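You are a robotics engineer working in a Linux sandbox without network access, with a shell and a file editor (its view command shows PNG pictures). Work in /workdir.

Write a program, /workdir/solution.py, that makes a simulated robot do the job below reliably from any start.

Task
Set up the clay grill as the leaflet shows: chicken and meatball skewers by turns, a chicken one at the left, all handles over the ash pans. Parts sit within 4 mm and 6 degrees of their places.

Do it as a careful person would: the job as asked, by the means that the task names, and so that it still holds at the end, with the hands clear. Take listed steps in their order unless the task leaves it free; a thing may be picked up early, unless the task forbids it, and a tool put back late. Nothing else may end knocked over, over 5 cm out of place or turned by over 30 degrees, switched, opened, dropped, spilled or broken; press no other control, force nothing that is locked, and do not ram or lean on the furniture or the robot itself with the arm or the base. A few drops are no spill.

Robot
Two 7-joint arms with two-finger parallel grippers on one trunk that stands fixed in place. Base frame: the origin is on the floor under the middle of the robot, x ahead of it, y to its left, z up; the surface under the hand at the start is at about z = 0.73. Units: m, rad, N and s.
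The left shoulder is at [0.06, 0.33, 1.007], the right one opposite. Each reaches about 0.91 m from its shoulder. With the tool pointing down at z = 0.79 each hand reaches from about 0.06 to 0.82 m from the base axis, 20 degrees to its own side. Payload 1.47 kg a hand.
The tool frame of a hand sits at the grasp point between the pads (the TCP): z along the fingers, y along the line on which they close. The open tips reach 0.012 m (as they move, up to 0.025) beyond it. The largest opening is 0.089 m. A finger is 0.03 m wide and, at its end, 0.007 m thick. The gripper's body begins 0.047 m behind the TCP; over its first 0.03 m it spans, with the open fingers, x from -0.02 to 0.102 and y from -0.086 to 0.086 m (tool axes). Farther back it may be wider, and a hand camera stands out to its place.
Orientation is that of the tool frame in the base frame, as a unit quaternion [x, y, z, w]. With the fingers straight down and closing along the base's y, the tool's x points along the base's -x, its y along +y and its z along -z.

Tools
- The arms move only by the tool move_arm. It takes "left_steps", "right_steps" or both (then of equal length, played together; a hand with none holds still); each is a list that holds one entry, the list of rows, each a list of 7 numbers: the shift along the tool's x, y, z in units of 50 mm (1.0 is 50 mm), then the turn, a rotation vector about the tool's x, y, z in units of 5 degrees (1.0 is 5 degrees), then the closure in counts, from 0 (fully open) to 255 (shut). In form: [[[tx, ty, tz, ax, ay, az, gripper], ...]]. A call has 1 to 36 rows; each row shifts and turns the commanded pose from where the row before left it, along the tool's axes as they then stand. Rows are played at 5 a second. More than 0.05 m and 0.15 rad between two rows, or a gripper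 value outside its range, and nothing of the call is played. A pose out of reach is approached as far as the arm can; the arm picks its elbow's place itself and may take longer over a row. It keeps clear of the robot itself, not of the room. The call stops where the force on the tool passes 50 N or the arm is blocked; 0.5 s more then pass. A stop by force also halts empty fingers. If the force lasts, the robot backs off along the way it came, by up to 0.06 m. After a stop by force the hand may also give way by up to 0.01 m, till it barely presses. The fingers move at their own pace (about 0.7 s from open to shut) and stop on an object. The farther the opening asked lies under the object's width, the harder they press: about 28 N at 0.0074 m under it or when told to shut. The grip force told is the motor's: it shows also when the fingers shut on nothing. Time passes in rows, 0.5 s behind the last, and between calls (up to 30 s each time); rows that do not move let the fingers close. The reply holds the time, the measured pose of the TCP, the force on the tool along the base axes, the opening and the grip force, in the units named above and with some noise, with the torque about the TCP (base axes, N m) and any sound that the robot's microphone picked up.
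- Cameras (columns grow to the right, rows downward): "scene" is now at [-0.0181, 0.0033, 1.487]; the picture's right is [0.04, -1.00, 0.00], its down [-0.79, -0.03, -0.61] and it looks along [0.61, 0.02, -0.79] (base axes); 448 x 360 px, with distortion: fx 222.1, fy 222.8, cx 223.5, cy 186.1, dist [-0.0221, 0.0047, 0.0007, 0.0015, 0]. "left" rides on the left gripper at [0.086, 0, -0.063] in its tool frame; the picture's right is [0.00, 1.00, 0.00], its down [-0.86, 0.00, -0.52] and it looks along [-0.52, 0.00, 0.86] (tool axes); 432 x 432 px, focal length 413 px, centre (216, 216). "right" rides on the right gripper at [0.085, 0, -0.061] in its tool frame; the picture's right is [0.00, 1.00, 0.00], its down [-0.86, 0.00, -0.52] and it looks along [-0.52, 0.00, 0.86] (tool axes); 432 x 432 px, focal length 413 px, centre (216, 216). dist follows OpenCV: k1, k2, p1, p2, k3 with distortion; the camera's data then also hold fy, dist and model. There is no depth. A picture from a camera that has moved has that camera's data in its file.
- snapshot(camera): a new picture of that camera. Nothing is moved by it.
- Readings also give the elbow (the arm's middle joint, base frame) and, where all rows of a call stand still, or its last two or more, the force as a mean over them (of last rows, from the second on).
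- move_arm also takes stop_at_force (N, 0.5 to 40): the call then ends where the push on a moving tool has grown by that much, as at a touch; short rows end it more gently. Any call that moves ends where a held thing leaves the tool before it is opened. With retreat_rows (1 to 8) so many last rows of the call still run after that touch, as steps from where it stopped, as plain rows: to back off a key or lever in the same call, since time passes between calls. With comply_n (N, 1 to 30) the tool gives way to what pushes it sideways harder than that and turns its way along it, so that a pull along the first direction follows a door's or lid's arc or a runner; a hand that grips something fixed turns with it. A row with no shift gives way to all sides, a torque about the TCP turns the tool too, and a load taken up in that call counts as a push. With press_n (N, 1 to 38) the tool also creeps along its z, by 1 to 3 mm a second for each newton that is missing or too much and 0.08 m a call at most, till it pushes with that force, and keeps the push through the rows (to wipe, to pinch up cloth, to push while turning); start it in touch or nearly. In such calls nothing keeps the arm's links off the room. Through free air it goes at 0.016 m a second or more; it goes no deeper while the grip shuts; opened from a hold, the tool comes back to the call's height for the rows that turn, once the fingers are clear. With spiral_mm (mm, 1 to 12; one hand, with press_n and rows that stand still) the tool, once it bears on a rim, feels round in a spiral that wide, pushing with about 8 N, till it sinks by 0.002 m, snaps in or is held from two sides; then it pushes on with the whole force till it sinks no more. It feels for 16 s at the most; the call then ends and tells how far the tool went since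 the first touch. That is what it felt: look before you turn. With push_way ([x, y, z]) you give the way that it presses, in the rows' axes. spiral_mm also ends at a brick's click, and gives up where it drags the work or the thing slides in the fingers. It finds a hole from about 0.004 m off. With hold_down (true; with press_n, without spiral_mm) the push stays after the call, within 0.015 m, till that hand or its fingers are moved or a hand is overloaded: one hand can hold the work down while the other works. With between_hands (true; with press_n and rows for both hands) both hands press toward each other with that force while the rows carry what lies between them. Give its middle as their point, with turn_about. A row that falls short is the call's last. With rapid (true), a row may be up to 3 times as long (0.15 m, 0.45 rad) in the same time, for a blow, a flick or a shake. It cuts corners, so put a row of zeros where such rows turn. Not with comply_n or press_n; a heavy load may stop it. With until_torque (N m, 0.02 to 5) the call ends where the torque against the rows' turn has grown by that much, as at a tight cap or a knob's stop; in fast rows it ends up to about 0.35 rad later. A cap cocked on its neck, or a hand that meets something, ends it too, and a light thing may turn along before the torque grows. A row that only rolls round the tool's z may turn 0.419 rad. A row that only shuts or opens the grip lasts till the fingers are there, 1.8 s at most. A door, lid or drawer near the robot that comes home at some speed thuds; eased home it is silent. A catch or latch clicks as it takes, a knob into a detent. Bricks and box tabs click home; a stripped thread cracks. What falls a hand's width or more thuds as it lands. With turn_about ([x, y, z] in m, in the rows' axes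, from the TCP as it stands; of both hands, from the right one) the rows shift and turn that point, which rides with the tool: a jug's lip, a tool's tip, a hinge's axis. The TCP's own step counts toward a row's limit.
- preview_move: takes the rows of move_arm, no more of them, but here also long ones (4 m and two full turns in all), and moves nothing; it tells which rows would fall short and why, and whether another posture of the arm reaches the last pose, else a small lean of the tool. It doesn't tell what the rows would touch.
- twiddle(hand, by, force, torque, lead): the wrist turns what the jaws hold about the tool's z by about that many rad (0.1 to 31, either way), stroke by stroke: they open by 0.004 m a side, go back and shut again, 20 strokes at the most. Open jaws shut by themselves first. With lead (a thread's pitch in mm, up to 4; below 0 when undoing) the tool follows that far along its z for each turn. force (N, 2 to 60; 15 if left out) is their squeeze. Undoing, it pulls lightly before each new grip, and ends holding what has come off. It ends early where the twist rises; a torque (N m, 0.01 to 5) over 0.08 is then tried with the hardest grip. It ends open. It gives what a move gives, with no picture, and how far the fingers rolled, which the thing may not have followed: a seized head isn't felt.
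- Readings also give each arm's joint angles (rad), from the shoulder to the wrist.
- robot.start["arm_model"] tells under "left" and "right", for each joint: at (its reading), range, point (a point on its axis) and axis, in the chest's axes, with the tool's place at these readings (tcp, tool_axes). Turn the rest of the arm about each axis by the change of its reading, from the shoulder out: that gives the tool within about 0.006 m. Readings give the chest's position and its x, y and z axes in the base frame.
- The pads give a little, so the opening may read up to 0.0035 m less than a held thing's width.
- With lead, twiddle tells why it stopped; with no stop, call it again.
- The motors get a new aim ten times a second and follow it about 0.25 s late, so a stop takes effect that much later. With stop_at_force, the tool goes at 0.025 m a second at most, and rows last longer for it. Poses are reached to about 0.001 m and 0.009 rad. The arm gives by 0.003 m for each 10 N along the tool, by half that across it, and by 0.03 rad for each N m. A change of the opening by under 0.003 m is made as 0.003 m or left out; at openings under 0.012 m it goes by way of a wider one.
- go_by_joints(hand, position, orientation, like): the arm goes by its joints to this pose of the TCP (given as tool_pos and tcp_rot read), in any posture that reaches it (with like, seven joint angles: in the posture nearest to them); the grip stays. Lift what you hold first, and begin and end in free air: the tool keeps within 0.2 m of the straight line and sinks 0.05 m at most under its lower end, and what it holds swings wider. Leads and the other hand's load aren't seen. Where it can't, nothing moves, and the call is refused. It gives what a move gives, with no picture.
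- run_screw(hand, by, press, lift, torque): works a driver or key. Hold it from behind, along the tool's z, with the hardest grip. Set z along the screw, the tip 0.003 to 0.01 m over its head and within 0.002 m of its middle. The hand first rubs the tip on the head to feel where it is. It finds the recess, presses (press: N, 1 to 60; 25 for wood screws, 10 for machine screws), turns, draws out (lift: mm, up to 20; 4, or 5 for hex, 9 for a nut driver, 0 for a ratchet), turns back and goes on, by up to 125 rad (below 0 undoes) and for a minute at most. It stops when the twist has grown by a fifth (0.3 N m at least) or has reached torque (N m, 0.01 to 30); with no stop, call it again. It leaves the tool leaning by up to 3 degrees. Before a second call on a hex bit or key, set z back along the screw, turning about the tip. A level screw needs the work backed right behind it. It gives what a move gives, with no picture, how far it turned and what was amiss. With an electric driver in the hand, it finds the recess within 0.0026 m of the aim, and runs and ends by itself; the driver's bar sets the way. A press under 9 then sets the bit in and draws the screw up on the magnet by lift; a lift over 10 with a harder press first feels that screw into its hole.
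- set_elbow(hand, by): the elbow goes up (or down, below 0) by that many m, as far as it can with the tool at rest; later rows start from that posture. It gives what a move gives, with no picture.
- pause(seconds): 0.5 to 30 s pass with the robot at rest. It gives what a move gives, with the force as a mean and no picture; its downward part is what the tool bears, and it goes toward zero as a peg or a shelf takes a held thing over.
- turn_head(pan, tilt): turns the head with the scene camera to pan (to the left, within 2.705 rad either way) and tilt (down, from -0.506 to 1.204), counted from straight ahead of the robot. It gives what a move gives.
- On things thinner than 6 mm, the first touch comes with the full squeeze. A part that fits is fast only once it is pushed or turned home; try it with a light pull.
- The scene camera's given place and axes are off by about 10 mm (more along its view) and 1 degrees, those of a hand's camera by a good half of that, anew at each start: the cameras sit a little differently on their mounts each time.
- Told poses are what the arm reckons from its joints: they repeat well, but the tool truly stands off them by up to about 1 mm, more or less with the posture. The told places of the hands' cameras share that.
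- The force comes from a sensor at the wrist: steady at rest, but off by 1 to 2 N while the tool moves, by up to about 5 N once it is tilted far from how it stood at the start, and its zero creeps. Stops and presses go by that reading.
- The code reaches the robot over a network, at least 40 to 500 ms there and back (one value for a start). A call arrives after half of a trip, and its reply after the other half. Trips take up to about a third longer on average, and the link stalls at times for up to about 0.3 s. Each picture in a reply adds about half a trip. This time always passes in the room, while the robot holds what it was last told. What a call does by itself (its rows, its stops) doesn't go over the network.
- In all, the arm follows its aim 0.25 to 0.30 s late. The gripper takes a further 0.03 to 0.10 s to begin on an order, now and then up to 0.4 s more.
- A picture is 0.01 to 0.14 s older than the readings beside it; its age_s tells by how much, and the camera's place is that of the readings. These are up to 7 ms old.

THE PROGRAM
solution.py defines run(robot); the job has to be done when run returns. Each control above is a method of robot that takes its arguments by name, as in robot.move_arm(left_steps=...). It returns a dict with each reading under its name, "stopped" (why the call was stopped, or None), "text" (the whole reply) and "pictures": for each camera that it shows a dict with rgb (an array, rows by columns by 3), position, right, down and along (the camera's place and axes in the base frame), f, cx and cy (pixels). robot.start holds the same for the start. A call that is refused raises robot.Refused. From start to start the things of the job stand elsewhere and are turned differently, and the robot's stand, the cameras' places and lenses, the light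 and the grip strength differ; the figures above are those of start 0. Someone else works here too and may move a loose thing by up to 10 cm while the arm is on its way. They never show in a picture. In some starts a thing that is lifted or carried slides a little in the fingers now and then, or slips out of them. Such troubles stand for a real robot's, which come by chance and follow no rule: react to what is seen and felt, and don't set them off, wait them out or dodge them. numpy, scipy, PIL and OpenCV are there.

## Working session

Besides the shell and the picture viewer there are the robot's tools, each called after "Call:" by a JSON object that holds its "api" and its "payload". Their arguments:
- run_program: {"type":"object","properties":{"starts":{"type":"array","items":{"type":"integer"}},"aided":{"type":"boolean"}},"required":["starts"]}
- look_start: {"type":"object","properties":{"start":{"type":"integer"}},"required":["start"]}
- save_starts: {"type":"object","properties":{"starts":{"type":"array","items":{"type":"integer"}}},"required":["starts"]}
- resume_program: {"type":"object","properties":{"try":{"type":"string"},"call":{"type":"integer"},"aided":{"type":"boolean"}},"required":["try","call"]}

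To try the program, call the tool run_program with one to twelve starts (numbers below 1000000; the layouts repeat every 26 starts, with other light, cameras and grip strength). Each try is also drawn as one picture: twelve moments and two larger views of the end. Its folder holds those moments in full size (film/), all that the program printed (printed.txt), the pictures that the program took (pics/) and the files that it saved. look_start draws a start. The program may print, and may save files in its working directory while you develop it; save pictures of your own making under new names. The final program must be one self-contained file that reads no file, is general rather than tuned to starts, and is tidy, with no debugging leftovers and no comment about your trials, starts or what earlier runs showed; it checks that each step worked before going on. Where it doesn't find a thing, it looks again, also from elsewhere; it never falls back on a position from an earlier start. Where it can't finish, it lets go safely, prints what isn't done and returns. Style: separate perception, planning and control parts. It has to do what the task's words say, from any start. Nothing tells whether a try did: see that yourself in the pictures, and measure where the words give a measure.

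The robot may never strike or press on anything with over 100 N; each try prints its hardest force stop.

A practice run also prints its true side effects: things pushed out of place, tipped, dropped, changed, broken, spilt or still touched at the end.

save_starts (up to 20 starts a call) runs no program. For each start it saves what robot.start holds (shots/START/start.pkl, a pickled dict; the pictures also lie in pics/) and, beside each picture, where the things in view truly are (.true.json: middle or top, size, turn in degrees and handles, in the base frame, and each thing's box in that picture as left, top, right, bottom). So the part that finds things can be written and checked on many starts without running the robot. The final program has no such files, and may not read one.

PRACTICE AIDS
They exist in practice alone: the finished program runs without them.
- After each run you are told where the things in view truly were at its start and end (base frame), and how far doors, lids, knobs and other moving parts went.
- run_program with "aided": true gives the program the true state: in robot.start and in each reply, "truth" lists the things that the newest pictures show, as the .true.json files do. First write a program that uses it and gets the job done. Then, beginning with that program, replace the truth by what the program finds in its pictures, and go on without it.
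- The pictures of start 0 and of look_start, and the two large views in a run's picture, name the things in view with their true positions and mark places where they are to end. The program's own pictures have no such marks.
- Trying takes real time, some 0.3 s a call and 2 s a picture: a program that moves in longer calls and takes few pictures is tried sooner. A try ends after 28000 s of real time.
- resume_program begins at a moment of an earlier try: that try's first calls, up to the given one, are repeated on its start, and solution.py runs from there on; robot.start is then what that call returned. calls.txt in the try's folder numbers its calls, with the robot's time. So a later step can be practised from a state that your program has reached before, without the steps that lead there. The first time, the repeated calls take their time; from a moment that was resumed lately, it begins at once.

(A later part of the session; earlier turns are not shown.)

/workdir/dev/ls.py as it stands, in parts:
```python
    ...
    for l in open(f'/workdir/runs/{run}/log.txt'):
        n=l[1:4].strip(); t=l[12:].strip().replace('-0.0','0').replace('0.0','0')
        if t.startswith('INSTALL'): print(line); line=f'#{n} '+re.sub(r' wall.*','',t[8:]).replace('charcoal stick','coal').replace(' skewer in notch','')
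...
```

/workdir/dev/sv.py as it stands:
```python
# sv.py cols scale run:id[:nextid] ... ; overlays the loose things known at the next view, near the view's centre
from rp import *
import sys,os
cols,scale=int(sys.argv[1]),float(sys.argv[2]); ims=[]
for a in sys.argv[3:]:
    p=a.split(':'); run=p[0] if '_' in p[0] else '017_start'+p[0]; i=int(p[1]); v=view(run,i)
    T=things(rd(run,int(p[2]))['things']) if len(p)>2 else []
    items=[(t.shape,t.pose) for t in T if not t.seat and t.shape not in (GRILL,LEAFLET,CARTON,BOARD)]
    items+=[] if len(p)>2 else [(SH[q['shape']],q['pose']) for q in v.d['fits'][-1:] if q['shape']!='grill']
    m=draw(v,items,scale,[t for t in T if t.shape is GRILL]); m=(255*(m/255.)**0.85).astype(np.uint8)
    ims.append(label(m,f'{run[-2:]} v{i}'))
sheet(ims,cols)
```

Call:
{"api": "run_program", "payload": {"starts": [78,79,80,81,82,83,84,85,86,87,88,89]}}

```text
start 78: the program ran to its end; ended at 929 s after 544 calls; force stops 0; side effects: none; picture: runs/018_start78/film.png
truly, at the start (base frame, m): clay grill middle [0.624, 0.066, 0.787], turned -92.0 degrees; ash pan middle [0.572, 0.506, 0.742], turned -111.0 degrees; fire grate middle [0.763, 0.502, 0.74], turned -96.0 degrees; charcoal stick middle [0.754, 0.285, 0.744], turned -94.0 degrees; charcoal stick middle [0.782, 0.4, 0.744], turned -93.0 degrees; skewer rail middle [0.419, 0.172, 0.741], turned -107.0 degrees; ash pan middle [0.568, -0.422, 0.742], turned -95.0 degrees; fire grate middle [0.786, -0.372, 0.74], turned -77.0 degrees; charcoal stick middle [0.757, -0.062, 0.744], turned -54.0 degrees; charcoal stick middle [0.754, -0.199, 0.744], turned -63.0 degrees; charcoal stick middle [0.888, -0.212, 0.744], turned -105.0 degrees; skewer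 rail middle [0.478, -0.121, 0.741], turned -91.0 degrees; chicken skewer middle [0.614, 0.376, 0.748], turned -90.0 degrees; meatball skewer middle [0.605, -0.152, 0.748], turned -85.0 degrees; chicken skewer middle [0.614, 0.322, 0.748], turned -90.0 degrees; meatball skewer middle [0.61, -0.205, 0.748], turned -85.0 degrees
truly, at the end (base frame, m): clay grill middle [0.624, 0.066, 0.787], turned -92.0 degrees; ash pan middle [0.601, 0.134, 0.777], turned -92.0 degrees; fire grate middle [0.628, 0.133, 0.8], turned -92.0 degrees; charcoal stick middle [0.625, 0.092, 0.811], turned 87.0 degrees; charcoal stick middle [0.629, 0.173, 0.811], turned 88.0 degrees; charcoal stick middle [0.627, 0.133, 0.811], turned 88.0 degrees; skewer rail middle [0.578, 0.068, 0.846], turned -92.0 degrees; ash pan middle [0.596, -0.001, 0.777], turned -92.0 degrees; fire grate middle [0.623, -0.002, 0.8], turned -92.0 degrees; charcoal stick middle [0.624, 0.039, 0.811], turned 87.0 degrees; charcoal stick middle [0.62, -0.041, 0.811], turned 88.0 degrees; charcoal stick middle [0.622, -0.001, 0.811], turned 88.0 degrees; skewer rail middle [0.67, 0.064, 0.846], turned -92.0 degrees; chicken skewer middle [0.614, 0.176, 0.85], turned -92.0 degrees; meatball skewer middle [0.606, -0.044, 0.85], turned -92.0 degrees; chicken skewer middle [0.61, 0.088, 0.85], turned -92.0 degrees
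charcoal stick 3: it is not where it was
charcoal stick 6: it does not go in
charcoal stick 6: it does not go in
The grill is set up.
sim 929s calls 544 views 96 wall 1342s

start 79: the program ran to its end; ended at 828 s after 445 calls; force stops 0; side effects: none; picture: runs/018_start79/film.png
truly, at the start (base frame, m): clay grill middle [0.609, 0.04, 0.787], turned -94.0 degrees; ash pan middle [0.488, 0.494, 0.742], turned -99.0 degrees; fire grate middle [0.768, 0.505, 0.74], turned -67.0 degrees; charcoal stick middle [0.77, 0.313, 0.744], turned -99.0 degrees; charcoal stick middle [0.775, 0.37, 0.744], turned -84.0 degrees; skewer rail middle [0.382, 0.138, 0.741], turned -102.0 degrees; ash pan middle [0.503, -0.394, 0.742], turned -80.0 degrees; fire grate middle [0.808, -0.374, 0.74], turned -68.0 degrees; charcoal stick middle [0.764, -0.084, 0.744], turned -104.0 degrees; charcoal stick middle [0.842, -0.188, 0.744], turned -113.0 degrees; charcoal stick middle [0.767, -0.239, 0.744], turned -95.0 degrees; skewer rail middle [0.47, -0.009, 0.741], turned -99.0 degrees; chicken skewer middle [0.615, 0.379, 0.748], turned -87.0 degrees; meatball skewer middle [0.62, -0.168, 0.748], turned -86.0 degrees; chicken skewer middle [0.618, 0.325, 0.748], turned -87.0 degrees; meatball skewer middle [0.624, -0.222, 0.748], turned -86.0 degrees
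truly, at the end (base frame, m): clay grill middle [0.609, 0.04, 0.787], turned -94.0 degrees; ash pan middle [0.587, 0.109, 0.777], turned -94.0 degrees; fire grate middle [0.614, 0.106, 0.8], turned -94.0 degrees; charcoal stick middle [0.611, 0.066, 0.811], turned 86.0 degrees; charcoal stick middle [0.615, 0.146, 0.811], turned 86.0 degrees; charcoal stick middle [0.613, 0.107, 0.811], turned -94.0 degrees; skewer rail middle [0.655, 0.038, 0.846], turned -94.0 degrees; ash pan middle [0.579, -0.025, 0.777], turned -94.0 degrees; fire grate middle [0.605, -0.026, 0.8], turned -94.0 degrees; charcoal stick middle [0.608, 0.013, 0.811], turned -94.0 degrees; charcoal stick middle [0.602, -0.067, 0.811], turned 87.0 degrees; charcoal stick middle [0.605, -0.027, 0.811], turned 86.0 degrees; skewer rail middle [0.563, 0.042, 0.846], turned -94.0 degrees; chicken skewer middle [0.601, 0.151, 0.85], turned -94.0 degrees; meatball skewer middle [0.586, -0.068, 0.85], turned -94.0 degrees; chicken skewer middle [0.595, 0.062, 0.85], turned -94.0 degrees
charcoal stick 4: it slipped out of the fingers
charcoal stick 5: it slipped out of the fingers
The grill is set up.
sim 828s calls 445 views 82 wall 1193s

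start 80: the program ran to its end; ended at 730 s after 420 calls; force stops 0; side effects: none; picture: runs/018_start80/film.png
truly, at the start (base frame, m): clay grill middle [0.638, 0.052, 0.787], turned -86.0 degrees; ash pan middle [0.477, 0.508, 0.742], turned -67.0 degrees; fire grate middle [0.828, 0.503, 0.74], turned -94.0 degrees; charcoal stick middle [0.757, 0.25, 0.744], turned -86.0 degrees; charcoal stick middle [0.76, 0.303, 0.744], turned -90.0 degrees; charcoal stick middle [0.797, 0.372, 0.744], turned -78.0 degrees; skewer rail middle [0.41, 0.109, 0.741], turned -82.0 degrees; ash pan middle [0.561, -0.425, 0.742], turned -103.0 degrees; fire grate middle [0.747, -0.401, 0.74], turned -98.0 degrees; charcoal stick middle [0.765, -0.147, 0.744], turned -94.0 degrees; charcoal stick middle [0.756, -0.207, 0.744], turned -85.0 degrees; charcoal stick middle [0.848, -0.231, 0.744], turned -98.0 degrees; skewer rail middle [0.482, -0.16, 0.741], turned -85.0 degrees; chicken skewer middle [0.602, 0.369, 0.748], turned -93.0 degrees; meatball skewer middle [0.609, -0.168, 0.748], turned -83.0 degrees; chicken skewer middle [0.6, 0.315, 0.748], turned -93.0 degrees
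truly, at the end (base frame, m): clay grill middle [0.638, 0.052, 0.787], turned -86.0 degrees; ash pan middle [0.608, 0.117, 0.777], turned -86.0 degrees; fire grate middle [0.633, 0.118, 0.8], turned -86.0 degrees; charcoal stick middle [0.637, 0.079, 0.811], turned -86.0 degrees; charcoal stick middle [0.631, 0.159, 0.811], turned -85.0 degrees; charcoal stick middle [0.634, 0.118, 0.811], turned 94.0 degrees; skewer rail middle [0.593, 0.049, 0.846], turned -86.0 degrees; ash pan middle [0.618, -0.018, 0.777], turned -86.0 degrees; fire grate middle [0.645, -0.016, 0.8], turned -86.0 degrees; charcoal stick middle [0.641, 0.025, 0.811], turned -86.0 degrees; charcoal stick middle [0.647, -0.054, 0.811], turned 94.0 degrees; charcoal stick middle [0.644, -0.015, 0.811], turned 94.0 degrees; skewer rail middle [0.684, 0.056, 0.846], turned -86.0 degrees; chicken skewer middle [0.615, 0.161, 0.85], turned -86.0 degrees; meatball skewer middle [0.631, -0.059, 0.85], turned -86.0 degrees; chicken skewer middle [0.622, 0.073, 0.85], turned -86.0 degrees
The grill is set up.
sim 730s calls 420 views 77 wall 1102s

start 81: the program ran to its end; ended at 250 s after 123 calls; force stops 0; side effects: none; picture: runs/018_start81/film.png
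truly, at the start (base frame, m): clay grill middle [0.622, 0.061, 0.787], turned -88.0 degrees; ash pan middle [0.622, 0.51, 0.742], turned -125.0 degrees; fire grate middle [0.883, 0.414, 0.74], turned -72.0 degrees; charcoal stick middle [0.738, 0.289, 0.744], turned -94.0 degrees; charcoal stick middle [0.756, 0.382, 0.744], turned -106.0 degrees; skewer rail middle [0.417, 0.188, 0.741], turned -94.0 degrees; ash pan middle [0.595, -0.424, 0.742], turned -83.0 degrees; fire grate middle [0.892, -0.255, 0.74], turned -70.0 degrees; charcoal stick middle [0.756, -0.073, 0.744], turned -117.0 degrees; charcoal stick middle [0.76, -0.176, 0.744], turned -100.0 degrees; charcoal stick middle [0.756, -0.318, 0.744], turned -63.0 degrees; skewer rail middle [0.432, -0.123, 0.741], turned -70.0 degrees; chicken skewer middle [0.608, 0.376, 0.748], turned -94.0 degrees; meatball skewer middle [0.607, -0.163, 0.748], turned -93.0 degrees; chicken skewer middle [0.605, 0.322, 0.748], turned -94.0 degrees; meatball skewer middle [0.605, -0.217, 0.748], turned -93.0 degrees
truly, at the end (base frame, m): clay grill middle [0.622, 0.061, 0.787], turned -88.0 degrees; ash pan middle [0.594, 0.128, 0.777], turned -88.0 degrees; fire grate middle [0.624, -0.006, 0.8], turned -88.0 degrees; charcoal stick middle [0.761, 0.23, 0.744], turned -97.0 degrees; charcoal stick middle [0.738, 0.289, 0.744], turned -94.0 degrees; charcoal stick middle [0.756, 0.382, 0.744], turned -106.0 degrees; skewer rail middle [0.417, 0.188, 0.741], turned -94.0 degrees; ash pan middle [0.598, -0.007, 0.777], turned -88.0 degrees; fire grate middle [0.975, -0.286, 0.74], turned -68.0 degrees; charcoal stick middle [0.756, -0.073, 0.744], turned -117.0 degrees; charcoal stick middle [0.76, -0.176,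 0.744], turned -100.0 degrees; charcoal stick middle [0.756, -0.318, 0.744], turned -63.0 degrees; skewer rail middle [0.432, -0.123, 0.741], turned -70.0 degrees; chicken skewer middle [0.608, 0.376, 0.748], turned -94.0 degrees; meatball skewer middle [0.607, -0.163, 0.748], turned -93.0 degrees; chicken skewer middle [0.605, 0.322, 0.748], turned -94.0 degrees
right fire grate: the fingers did not get hold of it
Stopped: there is no way to take hold of the fire grate.
Not done: left fire grate, charcoal stick 1, charcoal stick 2, charcoal stick 3, charcoal stick 4, charcoal stick 5, charcoal stick 6, rear rail, front rail, chicken skewer in notch 1, chicken skewer in notch 3, chicken skewer in notch 5, meatball skewer in notch 2, meatball skewer in notch 4, meatball skewer in notch 6.
sim 250s calls 123 views 28 wall 402s

start 82: the program ran to its end; ended at 752 s after 407 calls; force stops 0; side effects: none; picture: runs/018_start82/film.png
truly, at the start (base frame, m): clay grill middle [0.622, 0.066, 0.787], turned -96.0 degrees; ash pan middle [0.703, 0.496, 0.742], turned -106.0 degrees; fire grate middle [0.901, 0.396, 0.74], turned -92.0 degrees; charcoal stick middle [0.801, 0.245, 0.744], turned -97.0 degrees; charcoal stick middle [0.766, 0.307, 0.744], turned -99.0 degrees; charcoal stick middle [0.743, 0.389, 0.744], turned -82.0 degrees; skewer rail middle [0.385, 0.078, 0.741], turned -116.0 degrees; ash pan middle [0.521, -0.419, 0.742], turned -79.0 degrees; fire grate middle [0.823, -0.366, 0.74], turned -87.0 degrees; charcoal stick middle [0.765, -0.104, 0.744], turned -91.0 degrees; charcoal stick middle [0.772, -0.212, 0.744], turned -89.0 degrees; charcoal stick middle [0.76, -0.266, 0.744], turned -90.0 degrees; skewer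 rail middle [0.493, -0.062, 0.741], turned -97.0 degrees; chicken skewer middle [0.614, 0.376, 0.748], turned -90.0 degrees; meatball skewer middle [0.631, -0.171, 0.748], turned -89.0 degrees; chicken skewer middle [0.614, 0.322, 0.748], turned -90.0 degrees
truly, at the end (base frame, m): clay grill middle [0.622, 0.066, 0.787], turned -96.0 degrees; ash pan middle [0.603, 0.135, 0.777], turned -96.0 degrees; fire grate middle [0.629, 0.133, 0.8], turned -96.0 degrees; charcoal stick middle [0.625, 0.093, 0.811], turned 84.0 degrees; charcoal stick middle [0.633, 0.172, 0.811], turned 85.0 degrees; charcoal stick middle [0.629, 0.132, 0.811], turned -96.0 degrees; skewer rail middle [0.577, 0.071, 0.846], turned -96.0 degrees; ash pan middle [0.59, 0.003, 0.777], turned -96.0 degrees; fire grate middle [0.615, -0.002, 0.8], turned -96.0 degrees; charcoal stick middle [0.62, 0.039, 0.811], turned -95.0 degrees; charcoal stick middle [0.612, -0.04, 0.811], turned 85.0 degrees; charcoal stick middle [0.616, -0.001, 0.811], turned -95.0 degrees; skewer rail middle [0.668, 0.062, 0.846], turned -96.0 degrees; chicken skewer middle [0.618, 0.177, 0.85], turned -96.0 degrees; meatball skewer middle [0.597, -0.042, 0.85], turned -96.0 degrees; chicken skewer middle [0.609, 0.089, 0.85], turned -95.0 degrees
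The grill is set up.
sim 752s calls 407 views 76 wall 1084s

start 83: the program ran to its end; ended at 879 s after 429 calls; force stops 0; side effects: none; picture: runs/018_start83/film.png
truly, at the start (base frame, m): clay grill middle [0.6, 0.062, 0.787], turned -89.0 degrees; ash pan middle [0.649, 0.499, 0.742], turned -88.0 degrees; fire grate middle [0.825, 0.478, 0.74], turned -101.0 degrees; charcoal stick middle [0.847, 0.286, 0.744], turned -62.0 degrees; charcoal stick middle [0.767, 0.274, 0.744], turned -60.0 degrees; skewer rail middle [0.428, 0.215, 0.741], turned -69.0 degrees; ash pan middle [0.476, -0.379, 0.742], turned -103.0 degrees; fire grate middle [0.769, -0.417, 0.74], turned -89.0 degrees; charcoal stick middle [0.728, -0.085, 0.744], turned -96.0 degrees; charcoal stick middle [0.765, -0.179, 0.744], turned -58.0 degrees; charcoal stick middle [0.754, -0.248, 0.744], turned -69.0 degrees; skewer rail middle [0.402, -0.083, 0.741], turned -75.0 degrees; chicken skewer middle [0.617, 0.375, 0.748], turned -88.0 degrees; meatball skewer middle [0.612, -0.152, 0.748], turned -88.0 degrees; chicken skewer middle [0.62, 0.321, 0.748], turned -88.0 degrees; meatball skewer middle [0.614, -0.206, 0.748], turned -88.0 degrees
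truly, at the end (base frame, m): clay grill middle [0.6, 0.062, 0.787], turned -89.0 degrees; ash pan middle [0.573, 0.129, 0.777], turned -89.0 degrees; fire grate middle [0.598, 0.128, 0.8], turned -89.0 degrees; charcoal stick middle [0.6, 0.089, 0.811], turned 91.0 degrees; charcoal stick middle [0.599, 0.129, 0.811], turned 91.0 degrees; charcoal stick middle [0.598, 0.169, 0.811], turned -89.0 degrees; skewer rail middle [0.646, 0.064, 0.846], turned -89.0 degrees; ash pan middle [0.575, -0.006, 0.777], turned -89.0 degrees; fire grate middle [0.601, -0.006, 0.8], turned -89.0 degrees; charcoal stick middle [0.601, 0.035, 0.811], turned 91.0 degrees; charcoal stick middle [0.602, -0.045, 0.811], turned -89.0 degrees; charcoal stick middle [0.601, -0.005, 0.811], turned 91.0 degrees; skewer rail middle [0.554, 0.062, 0.846], turned -89.0 degrees; chicken skewer middle [0.584, 0.172, 0.85], turned -89.0 degrees; meatball skewer middle [0.586, -0.048, 0.85], turned -89.0 degrees; chicken skewer middle [0.584, 0.084, 0.85], turned -89.0 degrees
The grill is set up.
sim 879s calls 429 views 77 wall 1225s

start 84: the program ran to its end; ended at 707 s after 413 calls; force stops 0; side effects: none; picture: runs/018_start84/film.png
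truly, at the start (base frame, m): clay grill middle [0.65, 0.05, 0.787], turned -90.0 degrees; ash pan middle [0.571, 0.519, 0.742], turned -57.0 degrees; fire grate middle [0.78, 0.519, 0.74], turned -61.0 degrees; charcoal stick middle [0.767, 0.24, 0.744], turned -85.0 degrees; charcoal stick middle [0.761, 0.296, 0.744], turned -86.0 degrees; charcoal stick middle [0.761, 0.378, 0.744], turned -88.0 degrees; skewer rail middle [0.396, 0.089, 0.741], turned -68.0 degrees; ash pan middle [0.506, -0.406, 0.742], turned -67.0 degrees; fire grate middle [0.749, -0.43, 0.74], turned -83.0 degrees; charcoal stick middle [0.846, -0.102, 0.744], turned -93.0 degrees; charcoal stick middle [0.825, -0.166, 0.744], turned -118.0 degrees; charcoal stick middle [0.777, -0.289, 0.744], turned -98.0 degrees; skewer rail middle [0.479, -0.15, 0.741], turned -91.0 degrees; chicken skewer middle [0.617, 0.373, 0.748], turned -86.0 degrees; meatball skewer middle [0.627, -0.166, 0.748], turned -95.0 degrees; chicken skewer middle [0.621, 0.319, 0.748], turned -86.0 degrees
truly, at the end (base frame, m): clay grill middle [0.65, 0.05, 0.787], turned -90.0 degrees; ash pan middle [0.624, 0.116, 0.777], turned -90.0 degrees; fire grate middle [0.651, 0.117, 0.8], turned -90.0 degrees; charcoal stick middle [0.65, 0.078, 0.811], turned -90.0 degrees; charcoal stick middle [0.651, 0.157, 0.811], turned -90.0 degrees; charcoal stick middle [0.65, 0.118, 0.811], turned 90.0 degrees; skewer rail middle [0.604, 0.051, 0.846], turned -90.0 degrees; ash pan middle [0.624, -0.017, 0.777], turned -90.0 degrees; fire grate middle [0.65, -0.017, 0.8], turned -90.0 degrees; charcoal stick middle [0.65, 0.023, 0.811], turned 90.0 degrees; charcoal stick middle [0.65, -0.058, 0.811], turned 90.0 degrees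; charcoal stick middle [0.65, -0.017, 0.811], turned -90.0 degrees; skewer rail middle [0.696, 0.05, 0.846], turned -90.0 degrees; chicken skewer middle [0.634, 0.161, 0.85], turned -90.0 degrees; meatball skewer middle [0.634, -0.06, 0.85], turned -90.0 degrees; chicken skewer middle [0.635, 0.072, 0.85], turned -90.0 degrees
The grill is set up.
sim 707s calls 413 views 76 wall 1039s

start 85: the program ran to its end; ended at 804 s after 423 calls; force stops 0; side effects: none; picture: runs/018_start85/film.png
truly, at the start (base frame, m): clay grill middle [0.652, 0.048, 0.787], turned -89.0 degrees; ash pan middle [0.543, 0.523, 0.742], turned -89.0 degrees; fire grate middle [0.743, 0.493, 0.74], turned -85.0 degrees; charcoal stick middle [0.751, 0.244, 0.744], turned -89.0 degrees; charcoal stick middle [0.764, 0.313, 0.744], turned -83.0 degrees; charcoal stick middle [0.753, 0.396, 0.744], turned -94.0 degrees; skewer rail middle [0.414, 0.161, 0.741], turned -110.0 degrees; ash pan middle [0.467, -0.38, 0.742], turned -105.0 degrees; fire grate middle [0.808, -0.392, 0.74], turned -93.0 degrees; charcoal stick middle [0.775, -0.129, 0.744], turned -105.0 degrees; charcoal stick middle [0.862, -0.159, 0.744], turned -127.0 degrees; charcoal stick middle [0.84, -0.242, 0.744], turned -115.0 degrees; skewer rail middle [0.459, -0.148, 0.741], turned -90.0 degrees; chicken skewer middle [0.603, 0.361, 0.748], turned -93.0 degrees; meatball skewer middle [0.617, -0.159, 0.748], turned -89.0 degrees; chicken skewer middle [0.6, 0.307, 0.748], turned -93.0 degrees
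truly, at the end (base frame, m): clay grill middle [0.652, 0.048, 0.787], turned -89.0 degrees; ash pan middle [0.625, 0.116, 0.777], turned -89.0 degrees; fire grate middle [0.651, 0.115, 0.8], turned -89.0 degrees; charcoal stick middle [0.652, 0.075, 0.811], turned 91.0 degrees; charcoal stick middle [0.65, 0.156, 0.811], turned -89.0 degrees; charcoal stick middle [0.651, 0.115, 0.811], turned 90.0 degrees; skewer rail middle [0.606, 0.048, 0.846], turned -89.0 degrees; ash pan middle [0.627, -0.02, 0.777], turned -89.0 degrees; fire grate middle [0.653, -0.019, 0.8], turned -89.0 degrees; charcoal stick middle [0.653, 0.022, 0.811], turned -89.0 degrees; charcoal stick middle [0.654, -0.059, 0.811], turned 91.0 degrees; charcoal stick middle [0.653, -0.019, 0.811], turned 91.0 degrees; skewer rail middle [0.698, 0.05, 0.846], turned -89.0 degrees; chicken skewer middle [0.635, 0.158, 0.85], turned -89.0 degrees; meatball skewer middle [0.638, -0.062, 0.85], turned -90.0 degrees; chicken skewer middle [0.636, 0.07, 0.85], turned -89.0 degrees
The grill is set up.
sim 804s calls 423 views 76 wall 1159s

start 86: the program ran to its end; ended at 860 s after 469 calls; force stops 0; side effects: none; picture: runs/018_start86/film.png
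truly, at the start (base frame, m): clay grill middle [0.604, 0.059, 0.787], turned -85.0 degrees; ash pan middle [0.579, 0.513, 0.742], turned -60.0 degrees; fire grate middle [0.869, 0.424, 0.74], turned -73.0 degrees; charcoal stick middle [0.835, 0.234, 0.744], turned -70.0 degrees; charcoal stick middle [0.744, 0.288, 0.744], turned -95.0 degrees; skewer rail middle [0.386, 0.098, 0.741], turned -71.0 degrees; ash pan middle [0.553, -0.404, 0.742], turned -123.0 degrees; fire grate middle [0.764, -0.386, 0.74], turned -80.0 degrees; charcoal stick middle [0.8, -0.03, 0.744], turned -63.0 degrees; charcoal stick middle [0.8, -0.212, 0.744], turned -104.0 degrees; charcoal stick middle [0.767, -0.268, 0.744], turned -91.0 degrees; skewer rail middle [0.47, -0.13, 0.741], turned -90.0 degrees; chicken skewer middle [0.604, 0.385, 0.748], turned -92.0 degrees; meatball skewer middle [0.627, -0.156, 0.748], turned -90.0 degrees; chicken skewer middle [0.601, 0.331, 0.748], turned -92.0 degrees; meatball skewer middle [0.627, -0.21, 0.748], turned -90.0 degrees
truly, at the end (base frame, m): clay grill middle [0.604, 0.059, 0.787], turned -85.0 degrees; ash pan middle [0.573, 0.123, 0.777], turned -85.0 degrees; fire grate middle [0.599, 0.126, 0.8], turned -85.0 degrees; charcoal stick middle [0.602, 0.086, 0.811], turned 95.0 degrees; charcoal stick middle [0.595, 0.165, 0.811], turned 95.0 degrees; charcoal stick middle [0.598, 0.126, 0.811], turned 95.0 degrees; skewer rail middle [0.559, 0.055, 0.846], turned -85.0 degrees; ash pan middle [0.585, -0.011, 0.777], turned -85.0 degrees; fire grate middle [0.611, -0.008, 0.8], turned -85.0 degrees; charcoal stick middle [0.607, 0.033, 0.811], turned 95.0 degrees; charcoal stick middle [0.614, -0.047, 0.811], turned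 96.0 degrees; charcoal stick middle [0.611, -0.007, 0.811], turned -85.0 degrees; skewer rail middle [0.65, 0.064, 0.846], turned -85.0 degrees; chicken skewer middle [0.578, 0.168, 0.85], turned -85.0 degrees; meatball skewer middle [0.6, -0.052, 0.85], turned -85.0 degrees; chicken skewer middle [0.588, 0.08, 0.85], turned -85.0 degrees
charcoal stick 1: the fingers did not get hold of it
charcoal stick 2: it slipped out of the fingers
The grill is set up.
sim 860s calls 469 views 84 wall 1237s

start 87: the program ran to its end; ended at 1188 s after 556 calls; force stops 0; side effects: none; picture: runs/018_start87/film.png
truly, at the start (base frame, m): clay grill middle [0.612, 0.045, 0.787], turned -81.0 degrees; ash pan middle [0.544, 0.514, 0.742], turned -69.0 degrees; fire grate middle [0.779, 0.495, 0.74], turned -119.0 degrees; charcoal stick middle [0.76, 0.225, 0.744], turned -84.0 degrees; charcoal stick middle [0.752, 0.294, 0.744], turned -89.0 degrees; charcoal stick middle [0.762, 0.357, 0.744], turned -95.0 degrees; skewer rail middle [0.416, 0.165, 0.741], turned -100.0 degrees; ash pan middle [0.576, -0.417, 0.742], turned -91.0 degrees; fire grate middle [0.811, -0.386, 0.74], turned -97.0 degrees; charcoal stick middle [0.794, -0.103, 0.744], turned -87.0 degrees; charcoal stick middle [0.824, -0.2, 0.744], turned -122.0 degrees; charcoal stick middle [0.744, -0.235, 0.744], turned -75.0 degrees; skewer rail middle [0.464, -0.137, 0.741], turned -95.0 degrees; chicken skewer middle [0.612, 0.365, 0.748], turned -92.0 degrees; meatball skewer middle [0.6, -0.173, 0.748], turned -85.0 degrees; chicken skewer middle [0.611, 0.311, 0.748], turned -92.0 degrees
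truly, at the end (base frame, m): clay grill middle [0.612, 0.045, 0.787], turned -81.0 degrees; ash pan middle [0.576, 0.108, 0.777], turned -81.0 degrees; fire grate middle [0.603, 0.111, 0.8], turned -82.0 degrees; charcoal stick middle [0.608, 0.071, 0.811], turned -81.0 degrees; charcoal stick middle [0.596, 0.151, 0.811], turned -81.0 degrees; charcoal stick middle [0.603, 0.11, 0.811], turned 98.0 degrees; skewer rail middle [0.567, 0.038, 0.846], turned -81.0 degrees; ash pan middle [0.597, -0.025, 0.777], turned -81.0 degrees; fire grate middle [0.623, -0.022, 0.8], turned -82.0 degrees; charcoal stick middle [0.616, 0.018, 0.811], turned 98.0 degrees; charcoal stick middle [0.628, -0.061, 0.811], turned 98.0 degrees; charcoal stick middle [0.623, -0.024, 0.811], turned 98.0 degrees; skewer rail middle [0.658, 0.052, 0.846], turned 99.0 degrees; chicken skewer middle [0.581, 0.151, 0.85], turned -81.0 degrees; meatball skewer middle [0.614, -0.066, 0.85], turned -81.0 degrees; chicken skewer middle [0.594, 0.064, 0.85], turned -81.0 degrees
charcoal stick 4: it is not where it was
rear rail: it slipped out of the fingers
rear rail: it slipped out of the fingers
rear rail: the fingers did not get hold of it
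rear rail: it slipped out of the fingers
The grill is set up.
sim 1187s calls 556 views 107 wall 1565s

start 88: the program ran to its end; ended at 895 s after 482 calls; force stops 0; side effects: none; picture: runs/018_start88/film.png
truly, at the start (base frame, m): clay grill middle [0.63, 0.051, 0.787], turned -90.0 degrees; ash pan middle [0.656, 0.523, 0.742], turned -84.0 degrees; fire grate middle [0.826, 0.466, 0.74], turned -83.0 degrees; charcoal stick middle [0.756, 0.307, 0.744], turned -98.0 degrees; charcoal stick middle [0.769, 0.362, 0.744], turned -98.0 degrees; skewer rail middle [0.402, 0.168, 0.741], turned -78.0 degrees; ash pan middle [0.539, -0.413, 0.742], turned -116.0 degrees; fire grate middle [0.81, -0.408, 0.74], turned -68.0 degrees; charcoal stick middle [0.798, -0.14, 0.744], turned -60.0 degrees; charcoal stick middle [0.896, -0.122, 0.744], turned -92.0 degrees; charcoal stick middle [0.77, -0.265, 0.744], turned -104.0 degrees; skewer rail middle [0.523, -0.095, 0.741], turned -91.0 degrees; chicken skewer middle [0.61, 0.384, 0.748], turned -86.0 degrees; meatball skewer middle [0.632, -0.177, 0.748], turned -91.0 degrees; chicken skewer middle [0.614, 0.33, 0.748], turned -86.0 degrees; meatball skewer middle [0.632, -0.231, 0.748], turned -91.0 degrees
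truly, at the end (base frame, m): clay grill middle [0.63, 0.051, 0.787], turned -90.0 degrees; ash pan middle [0.604, 0.119, 0.777], turned -90.0 degrees; fire grate middle [0.63, 0.118, 0.8], turned -90.0 degrees; charcoal stick middle [0.63, 0.078, 0.811], turned 89.0 degrees; charcoal stick middle [0.63, 0.158, 0.811], turned 90.0 degrees; charcoal stick middle [0.63, 0.118, 0.811], turned 90.0 degrees; skewer rail middle [0.584, 0.052, 0.846], turned -90.0 degrees; ash pan middle [0.603, -0.015, 0.777], turned -90.0 degrees; fire grate middle [0.63, -0.015, 0.8], turned -90.0 degrees; charcoal stick middle [0.629, -0.055, 0.811], turned 90.0 degrees; charcoal stick middle [0.63, 0.025, 0.811], turned 90.0 degrees; charcoal stick middle [0.63, -0.016, 0.811], turned -90.0 degrees; skewer rail middle [0.676, 0.051, 0.846], turned -90.0 degrees; chicken skewer middle [0.616, 0.162, 0.85], turned -90.0 degrees; meatball skewer middle [0.613, -0.058, 0.85], turned -90.0 degrees; chicken skewer middle [0.614, 0.074, 0.85], turned -90.0 degrees
left ash pan: it is not where it was
rear rail: it slipped out of the fingers
The grill is set up.
sim 895s calls 482 views 89 wall 1304s

start 89: the program ran to its end; ended at 918 s after 487 calls; force stops 0; side effects: none; picture: runs/018_start89/film.png
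truly, at the start (base frame, m): clay grill middle [0.649, 0.05, 0.787], turned -85.0 degrees; ash pan middle [0.57, 0.519, 0.742], turned -60.0 degrees; fire grate middle [0.782, 0.506, 0.74], turned -64.0 degrees; charcoal stick middle [0.76, 0.24, 0.744], turned -90.0 degrees; charcoal stick middle [0.766, 0.309, 0.744], turned -86.0 degrees; skewer rail middle [0.435, 0.112, 0.741], turned -80.0 degrees; ash pan middle [0.546, -0.408, 0.742], turned -77.0 degrees; fire grate middle [0.895, -0.266, 0.74], turned -61.0 degrees; charcoal stick middle [0.749, -0.149, 0.744], turned -95.0 degrees; charcoal stick middle [0.769, -0.211, 0.744], turned -94.0 degrees; charcoal stick middle [0.748, -0.277, 0.744], turned -111.0 degrees; skewer rail middle [0.49, -0.11, 0.741], turned -90.0 degrees; chicken skewer middle [0.618, 0.376, 0.748], turned -97.0 degrees; meatball skewer middle [0.61, -0.161, 0.748], turned -93.0 degrees; chicken skewer middle [0.612, 0.322, 0.748], turned -97.0 degrees; meatball skewer middle [0.607, -0.215, 0.748], turned -93.0 degrees
truly, at the end (base frame, m): clay grill middle [0.649, 0.05, 0.787], turned -85.0 degrees; ash pan middle [0.618, 0.115, 0.777], turned -85.0 degrees; fire grate middle [0.644, 0.117, 0.8], turned -85.0 degrees; charcoal stick middle [0.647, 0.077, 0.811], turned 95.0 degrees; charcoal stick middle [0.64, 0.157, 0.811], turned -85.0 degrees; charcoal stick middle [0.644, 0.117, 0.811], turned 95.0 degrees; skewer rail middle [0.604, 0.047, 0.846], turned -85.0 degrees; ash pan middle [0.629, -0.018, 0.777], turned -85.0 degrees; fire grate middle [0.656, -0.017, 0.8], turned -84.0 degrees; charcoal stick middle [0.652, 0.024, 0.811], turned -85.0 degrees; charcoal stick middle [0.659, -0.056, 0.811], turned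 95.0 degrees; charcoal stick middle [0.656, -0.016, 0.811], turned -85.0 degrees; skewer rail middle [0.695, 0.055, 0.846], turned -85.0 degrees; chicken skewer middle [0.624, 0.158, 0.85], turned -85.0 degrees; meatball skewer middle [0.644, -0.06, 0.85], turned -85.0 degrees; chicken skewer middle [0.631, 0.071, 0.85], turned -85.0 degrees
right fire grate: it does not lie in the fingers as it should
right fire grate: the grill is not where it was
left fire grate: it is not where it was
The grill is set up.
sim 918s calls 487 views 97 wall 1293s
```

```bash
cd /workdir/dev; sed -i "s/t=l\[12:\].strip()/t=l.split(']',1)[-1].strip()/" ls.py; sed -i "s/017_start/018_start/" sv.py; for s in 81 78 86 87 88 89 79; do python3 ls.py 018_start$s | grep '==\|!!\|noplan' | cut -c1-1100; done
```

```text
== 018_start81
#89 right fire grate | r d c3.2 w45 v23:78 !!the fingers did not get hold of it G:88 FOUND [fire grate, [975.3, -285.5, 730, 0, 0, 21.6]] dropped [fire grate] | noplan | l d c2.2 w45 v26:77 v27:76(1.9 0 0 0 0 -0.1) G:94 G:80 v28:76
#121 left fire grate | noplan !!shove 0s None !!shove 0s None !!there is no way to take hold of the fire grate. !!left fire grate, charcoal stick 1, charcoal stick 2, charcoa
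== 018_start78
#165 coal 3 | l s c3.1 w33 v35:85 T[0 0.2 5.9] | l d c2.9 w51.5 v36:39w.35(2.1 8.3 0 0 0 2.0) !!it is not where it was G:88 FOUND [charcoal stick, [720, 485.4, 730, 0, 0, -0.4]] dropped [charcoal stick] | l d c2.9 w51.5 v39:83 v40:96 G:94 G:89 v41:98
#259 coal 6 | r s c4.2 w33 v49:98 T[1.6 3.8 22.8] T[1.4 0.9 23.1] T[-0.4 0.7 22.5] !!it does not go in T[-0.6 -0.1 7.0] G:92 FOUND [charcoal stick, [759.8, -63.2, 730, 0, 0, 35.5]] dropped [charcoal stick] | r s c3.5 w33 v52:97 T[0.4 1.5 23.1] T[0.5 1.2 21.5] T[0.6 -0.2 21.6] !!it does not go in T[0 -0.1 3.4] G:94 HUNT charcoal stick [54, 55, 56] 3s [764.0, -68.6, 745.5], yaw 35 up, [0.1, 0, 10], bottom 731.0 FOUND [charcoal stick, [764.1, -68.5, 731.2, 0, -0.5, 35.4], skewer rail, [378.1, -138.9, 730, 0, 0, | r s c2.6 w33 v65:79 f[0.2 0.1 1.6] | r d c3.1 w51.5 v66:96 v67:99 G:78 f[0.9 0.6 2.1] G:93 v68:98
#525 meatball 6 | r d c1.2 w10 v94:97 v95:86 G:100 f[0.4 0.4 1.4] G:84 v96:76(1.8 0 0 0 0 -0.1) !!The grill is set up.
== 018_start86
#124 coal 1 | l d c3.4 w51.5 v29:89 f[-0.4 0.1 -1.7] !!the fingers did not get hold of it G:89 FOUND [charcoal stick, [835.7, 315.8, 730, 0, 0, -1.0]] dropped [charcoal stick] | l s c1.0 w33 v32:94 | l d c3.3 w51.5 v33:89 v34:93 G:69 f[0.1 -0.2 1.5] G:89 v35:95
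#170 coal 2 | l s c1.4 w33 v36:94 STOP in row 6 (left  held thing left th !!it slipped out of the fingers G:88 FOUND [charcoal stick, [852.8, 227.1, 730, 0, 0, 11.6]] dropped [charcoal stick] | l s c1.3 w33 v39:85 | l d c3.3 w51.5 v40:93 v41:98 G:54 f[0.6 -0.1 1.7] G:90 v42:91
#450 meatball 6 | r d c2.6 w10 v82:97 v83:86 G:95 G:84 v84:69 !!The grill is set up.
== 018_start87
#177 coal 4 | r d c3.3 w51.5 v38:800(-14.3 -0.7 0 0 0 -0.2) !!it is not where it was G:89 FOUND [charcoal stick, [742.7, -305.2, 730, 0, 0, 27.2]] dropped [charcoal stick] | r d c3.1 w51.5 v41:100 v42:77(1.7 -0.1 2.0 0 2.6 0) G:91 T[0.1 0.1 3.3] G:91 v43:91(-0.1 2.1 0 0 0 -0.4) CHECK charcoal stick 4 seen [-0.1 2.1 0 0 0 -0.4]
#269 rear rail G:91 FOUND [skewer rail, [463.6, -137.2, 730, 0, 0, -4.9]] dropped [skewer rail] | l d c1.8 w12 v54:97 STOP in row 6 (left  held thing left th !!it slipped out of the fingers G:93 HUNT skewer rail [56, 57, 58] 9s [439.9, -135.7, 736.1], yaw -5 up, [10, 0, 0.3], bottom 729.7 FOUND [skewer rail, [450.9, -136.6, 735.7, -3.6, -88.1, -3.7]] dropped [skewer rail] | r s c1.7 w22 v59:92 v60:98 G:78 | l d c2.0 w12 v61:97 STOP in row 5 (left  held thing left th !!it slipped out of the fingers G:92 v62:44w.19(3.1 -2.2 -5.8 -0.4 0 0) v62:52w.29(3.4 11.6 -5.4 -0.6 -4.0 0.3) v62:78(2.6 0.4 -6.5 -3.2 9.6 -0.5) CHECK rear rail seen [111.2 -127.1 32.2 -3.0 9.8 -0.5] | l d c2.0 w12 v63:57w.33(0.6 2.0 -2.9 1.8 -0.3 -0.1) | l d c2.0 w12 v64:69w.36 !!the fingers did not get hold of it G:91 v65:46w.19(3.1 -1.6 -5.3 -0.3 0 0.1) v65:48w.24(5.5 2.1 -1.0 -1.7 -1.8 0.9) v65:80(-0.4 2.1 -10.9 5.6 -1.4 0.1) CHECK rear rail seen [108.8 -123.9 18.2 4.7 9.2 -1.1] | l d c2.0 w12 v66:67w.47 STOP in row 3 (left  held thing left th !!it slipped out of the fingers G:87 v67:40w.19(2.1 -0.4 -8.2 0.2 0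 0) v6
#537 meatball 6 | r d c1.2 w10 v105:98 v106:80 G:98 G:80 v107:65 !!The grill is set up.
== 018_start88
#53 left ash pan | l d c0.9 w16 v17:12(6.4 9.4 0 0 0 -0.7) !!it is not where it was G:89 FOUND [ash pan, [614.1, 609.1, 730, 0, 0, 5.5]] dropped [ash pan] | l d c0.9 w16 v20:60 v21:90 G:0w0 f[-3.2 0.4 0.2] G:86 v22:80
#291 rear rail G:87 FOUND [skewer rail, [522.5, -95.0, 730, 0, 0, -1.0]] dropped [skewer rail] | r d c6.5 w12 v56:95 STOP in row 17 (right  held thing left  !!it slipped out of the fingers G:80 v57:46w.23(-4.4 -0.1 -3.3 0.1 0 0) v57:49w.26(-5.3 -1.1 -1.9 0.8 2.1 0.4) v57:30w.27(-11.4 1.9 -8.1 -1.9 -6.9 5.8) v57:47w.23(2.3 13.2 -10.9 0.1 -13.4 0) CHECK rear rail UNSEEN [-64.5 -0.9 28.5 0.2 0.1 0] G:77 CHECK rear rail UNSEEN [-64.5 -0.9 28.5 0.2 0.1 0] HUNT skewer rail [59, 60, 61] 8s [575.4, 43.5, 850.6], yaw 22 up, [-10, 0, 0.3], bottom 843.9 FOUND [skewer rail, [565.2, 39.3, 850.2, -17.1, 87.0, 17.5]] dropped [skewer rail] | r s c1.8 w22 v62:92 v63:94 G:71 | l d c2.3 w12 v64:96 v65:92 G:83 f[0.6 -0.2 1.7] G:76 v66:95
#463 meatball 6 | r d c1.1 w10 v87:99 v88:89 G:95 G:78 v89:74 !!The grill is set up.
== 018_start89
#88 right fire grate | r d c3.9 w45 v23:76 v24:53w.44 v24:49w.44(2.3 -1.3 -2.6 0.5 -0.3 0.1) !!it does not lie in the fingers as it should G:88 FOUND [fire grate, [894.7, -266.4, 730, 0, 0, 29.2]] dropped [fire grate] | r d c3.9 w45 v27:76 v28:53w.44 v28:56w.49(-2.5 -1.2 -1.0 0.1 7.1 0.5) G:78 T[-2.1 2.5 34.6] v29:56(0.8 1.5 0.3 0 6.7 -0.3) G:72 T[-0.4 -0.9 13.7] v30:57 G:60w.37 !!the grill is not where it was T[0.5 0.4 6.9] G:87 HUNT fire grate [32, 33, 34] 4s [894.8, -267.6, 740.8], yaw 30 up, [-0.1, 0.1, 10], bottom 729.9 FOUND [fire grate, [894.7, -267.5, 730.8, 0.5, 0.5, 29.7]] dropped [fire grate] | r d c3.9 w45 v43:71 f[0.1 -0.1 -1.7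] v44:53w.45(-0.8 -1.1 -0.4 0 2.7 0.3) v44:57(-2.8 -1.1 -0.5 0.1 6.5 0.4) G:83 f[-0.6 0.1 1.8] G:80 v45:79
#196 left fire grate | l d c0.4 w45 v46:22w.15(-0.6 -9.7 0 0 0 -0.6) !!it is not where it was G:88 FOUND [fire grate, [835.3, 469.0, 730, 0, 0, 25.3]] dropped [fire grate] | l d c1.1 w45 v49:83 f[-0.3 0 -1.7] v50:81 G:93 G:83 v51:90
#468 meatball 6 | r d c1.0 w10 v95:100 v96:88 G:91 G:81 v97:84 !!The grill is set up.
== 018_start79
#181 coal 4 | r d c3.7 w51.5 v38:99 STOP in row 5 (right  held thing left t !!it slipped out of the fingers G:85 FOUND [charcoal stick, [779.2, -228.8, 730, 0, 0, 12.6]] dropped [charcoal stick] | r s c0.7 w33 v41:79 | r d c3.2 w51.5 v42:96 v43:86(-0.1 0.1 2.0 0.1 -0.5 -0.1) G:86 f[0.4 0.2 1.4] G:84 v44:91
#229 coal 5 | r s c1.6 w33 v45:89 | r d c3.0 w51.5 v46:89 STOP in row 6 (right  held thing left t !!it slipped out of the fingers G:83 FOUND [charcoal stick, [719.9, -390.7, 730, 0, 0, -3.5]] dropped [charcoal stick] | r d c3.0 w51.5 v49:92 v50:82 G:82 f[0.2 0.1 1.5] G:85 v51:77
#426 meatball 6 | r d c1.1 w10 v80:87 v81:90 G:88 G:76 v82:73 !!The grill is set up.
```

```bash
cd /workdir/dev; grep -h "plan.*w 45" ../runs/01[248]_*/log.txt | grep -v None | sed 's/.*plan [0-9.]*s//; s/array//g' | awk -F"cost " '{split($2,a," "); if (a[1]>1.5) print}' | cut -c1-190; python3 rp.py 018_start89 4 1 24 28 29 44
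```

```text
 [900.5 396.2 730.0 0.0 0.0 -1.9] ('left', 'direct', 'cost 3.3 w 45 open 61', ([887.4, 396.6, 766.6, -1.0, -32.0, -1.9]), ([615.4, 133.4, 826.2, -3.0, -31.9, -5.5]))
 [928.5 307.1 730.0 0.0 0.0 -1.4] ('left', 'stage', 'cost 2.9 w 45 open 61', ([922.3, 307.2, 765.7, -1.2, -48.0, -1.4]), ([413.9, 330.6, 765.7, -4.6, -47.8, -5.5]))
 [867.9 423.5 730.0 0.0 0.0 16.4] ('left', 'direct', 'cost 1.6 w 45 open 61', ([864.9, 422.6, 766.6, 9.1, -30.7, 16.4]), ([595.3, 126.2, 826.5, 2.9, -31.9, 5.1]))
 [920.2 395.8 730.0 0.0 0.0 -1.5] ('left', 'direct', 'cost 5.1 w 45 open 61', ([905.8, 396.2, 766.4, -1.0, -40.0, -1.5]), ([614.8, 134.1, 825.9, -3.8, -39.8, -5.5]))
 [868.9 424.9 730.0 0.0 0.0 16.4] ('left', 'direct', 'cost 1.6 w 45 open 61', ([866.0, 424.0, 766.6, 9.0, -30.7, 16.4]), ([595.5, 125.0, 826.1, 2.8, -31.9, 5.0]))
 [895.5 -265.4 730.0 0.0 0.0 29.3] ('right', 'direct', 'cost 3.9 w 45 open 61', ([891.6, -267.6, 766.4, 19.6, -34.9, 29.3]), ([650.8, -16.7, 825.4, 3.5, -39.8, 5.1]))
 [874.0 438.8 730.0 0.0 0.0 19.5] ('left', 'direct', 'cost 1.9 w 45 open 61', ([871.1, 437.7, 766.6, 10.7, -30.2, 19.5]), ([616.0, 106.9, 826.7, -1.3, -32.0, -2.3]))
 [891.8 -254.8 730.0 0.0 0.0 19.6] ('right', 'direct', 'cost 3.2 w 45 open 61', ([879.5, -259.2, 766.6, 10.7, -30.1, 19.6]), ([610.6, -5.8, 826.5, 1.0, -32.0, 1.7]))
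 [883.4 412.8 730.0 0.0 0.0 18.2] ('left', 'direct', 'cost 2.2 w 45 open 61', ([880.5, 411.8, 766.6, 10.0, -30.4, 18.2]), ([620.4, -5.7, 826.5, 0.9, -32.0, 1.7]))
 [901.5 396.0 730.0 0.0 0.0 -1.8] ('left', 'direct', 'cost 3.3 w 45 open 61', ([888.4, 396.4, 766.6, -1.0, -32.0, -1.8]), ([615.8, 132.0, 826.6, -3.1, -31.9, -5.5]))
 [869.2 424.2 730.0 0.0 0.0 16.5] ('left', 'direct', 'cost 1.6 w 45 open 61', ([866.3, 423.3, 766.6, 9.1, -30.7, 16.5]), ([594.8, 125.8, 826.8, 2.9, -31.9, 5.1]))
 [895.0 -266.1 730.0 0.0 0.0 29.2] ('right', 'direct', 'cost 3.9 w 45 open 61', ([889.8, -265.3, 769.0, 14.5, -37.8, 31.7]), ([650.4, -17.4, 829.0, 3.5, -39.8, 5.0]))
 [894.7 -266.4 730.0 0.0 0.0 29.2] ('right', 'direct', 'cost 3.9 w 45 open 61', ([889.5, -265.7, 769.0, 14.5, -37.8, 31.8]), ([650.3, -17.2, 829.0, 3.5, -39.8, 5.0]))
 [894.7 -267.5 730.8 0.5 0.5 29.7] ('right', 'direct', 'cost 3.9 w 45 open 61', ([889.8, -267.1, 769.9, 15.1, -37.2, 32.1]), ([650.2, -17.1, 829.0, 3.5, -39.8, 5.0]))
```

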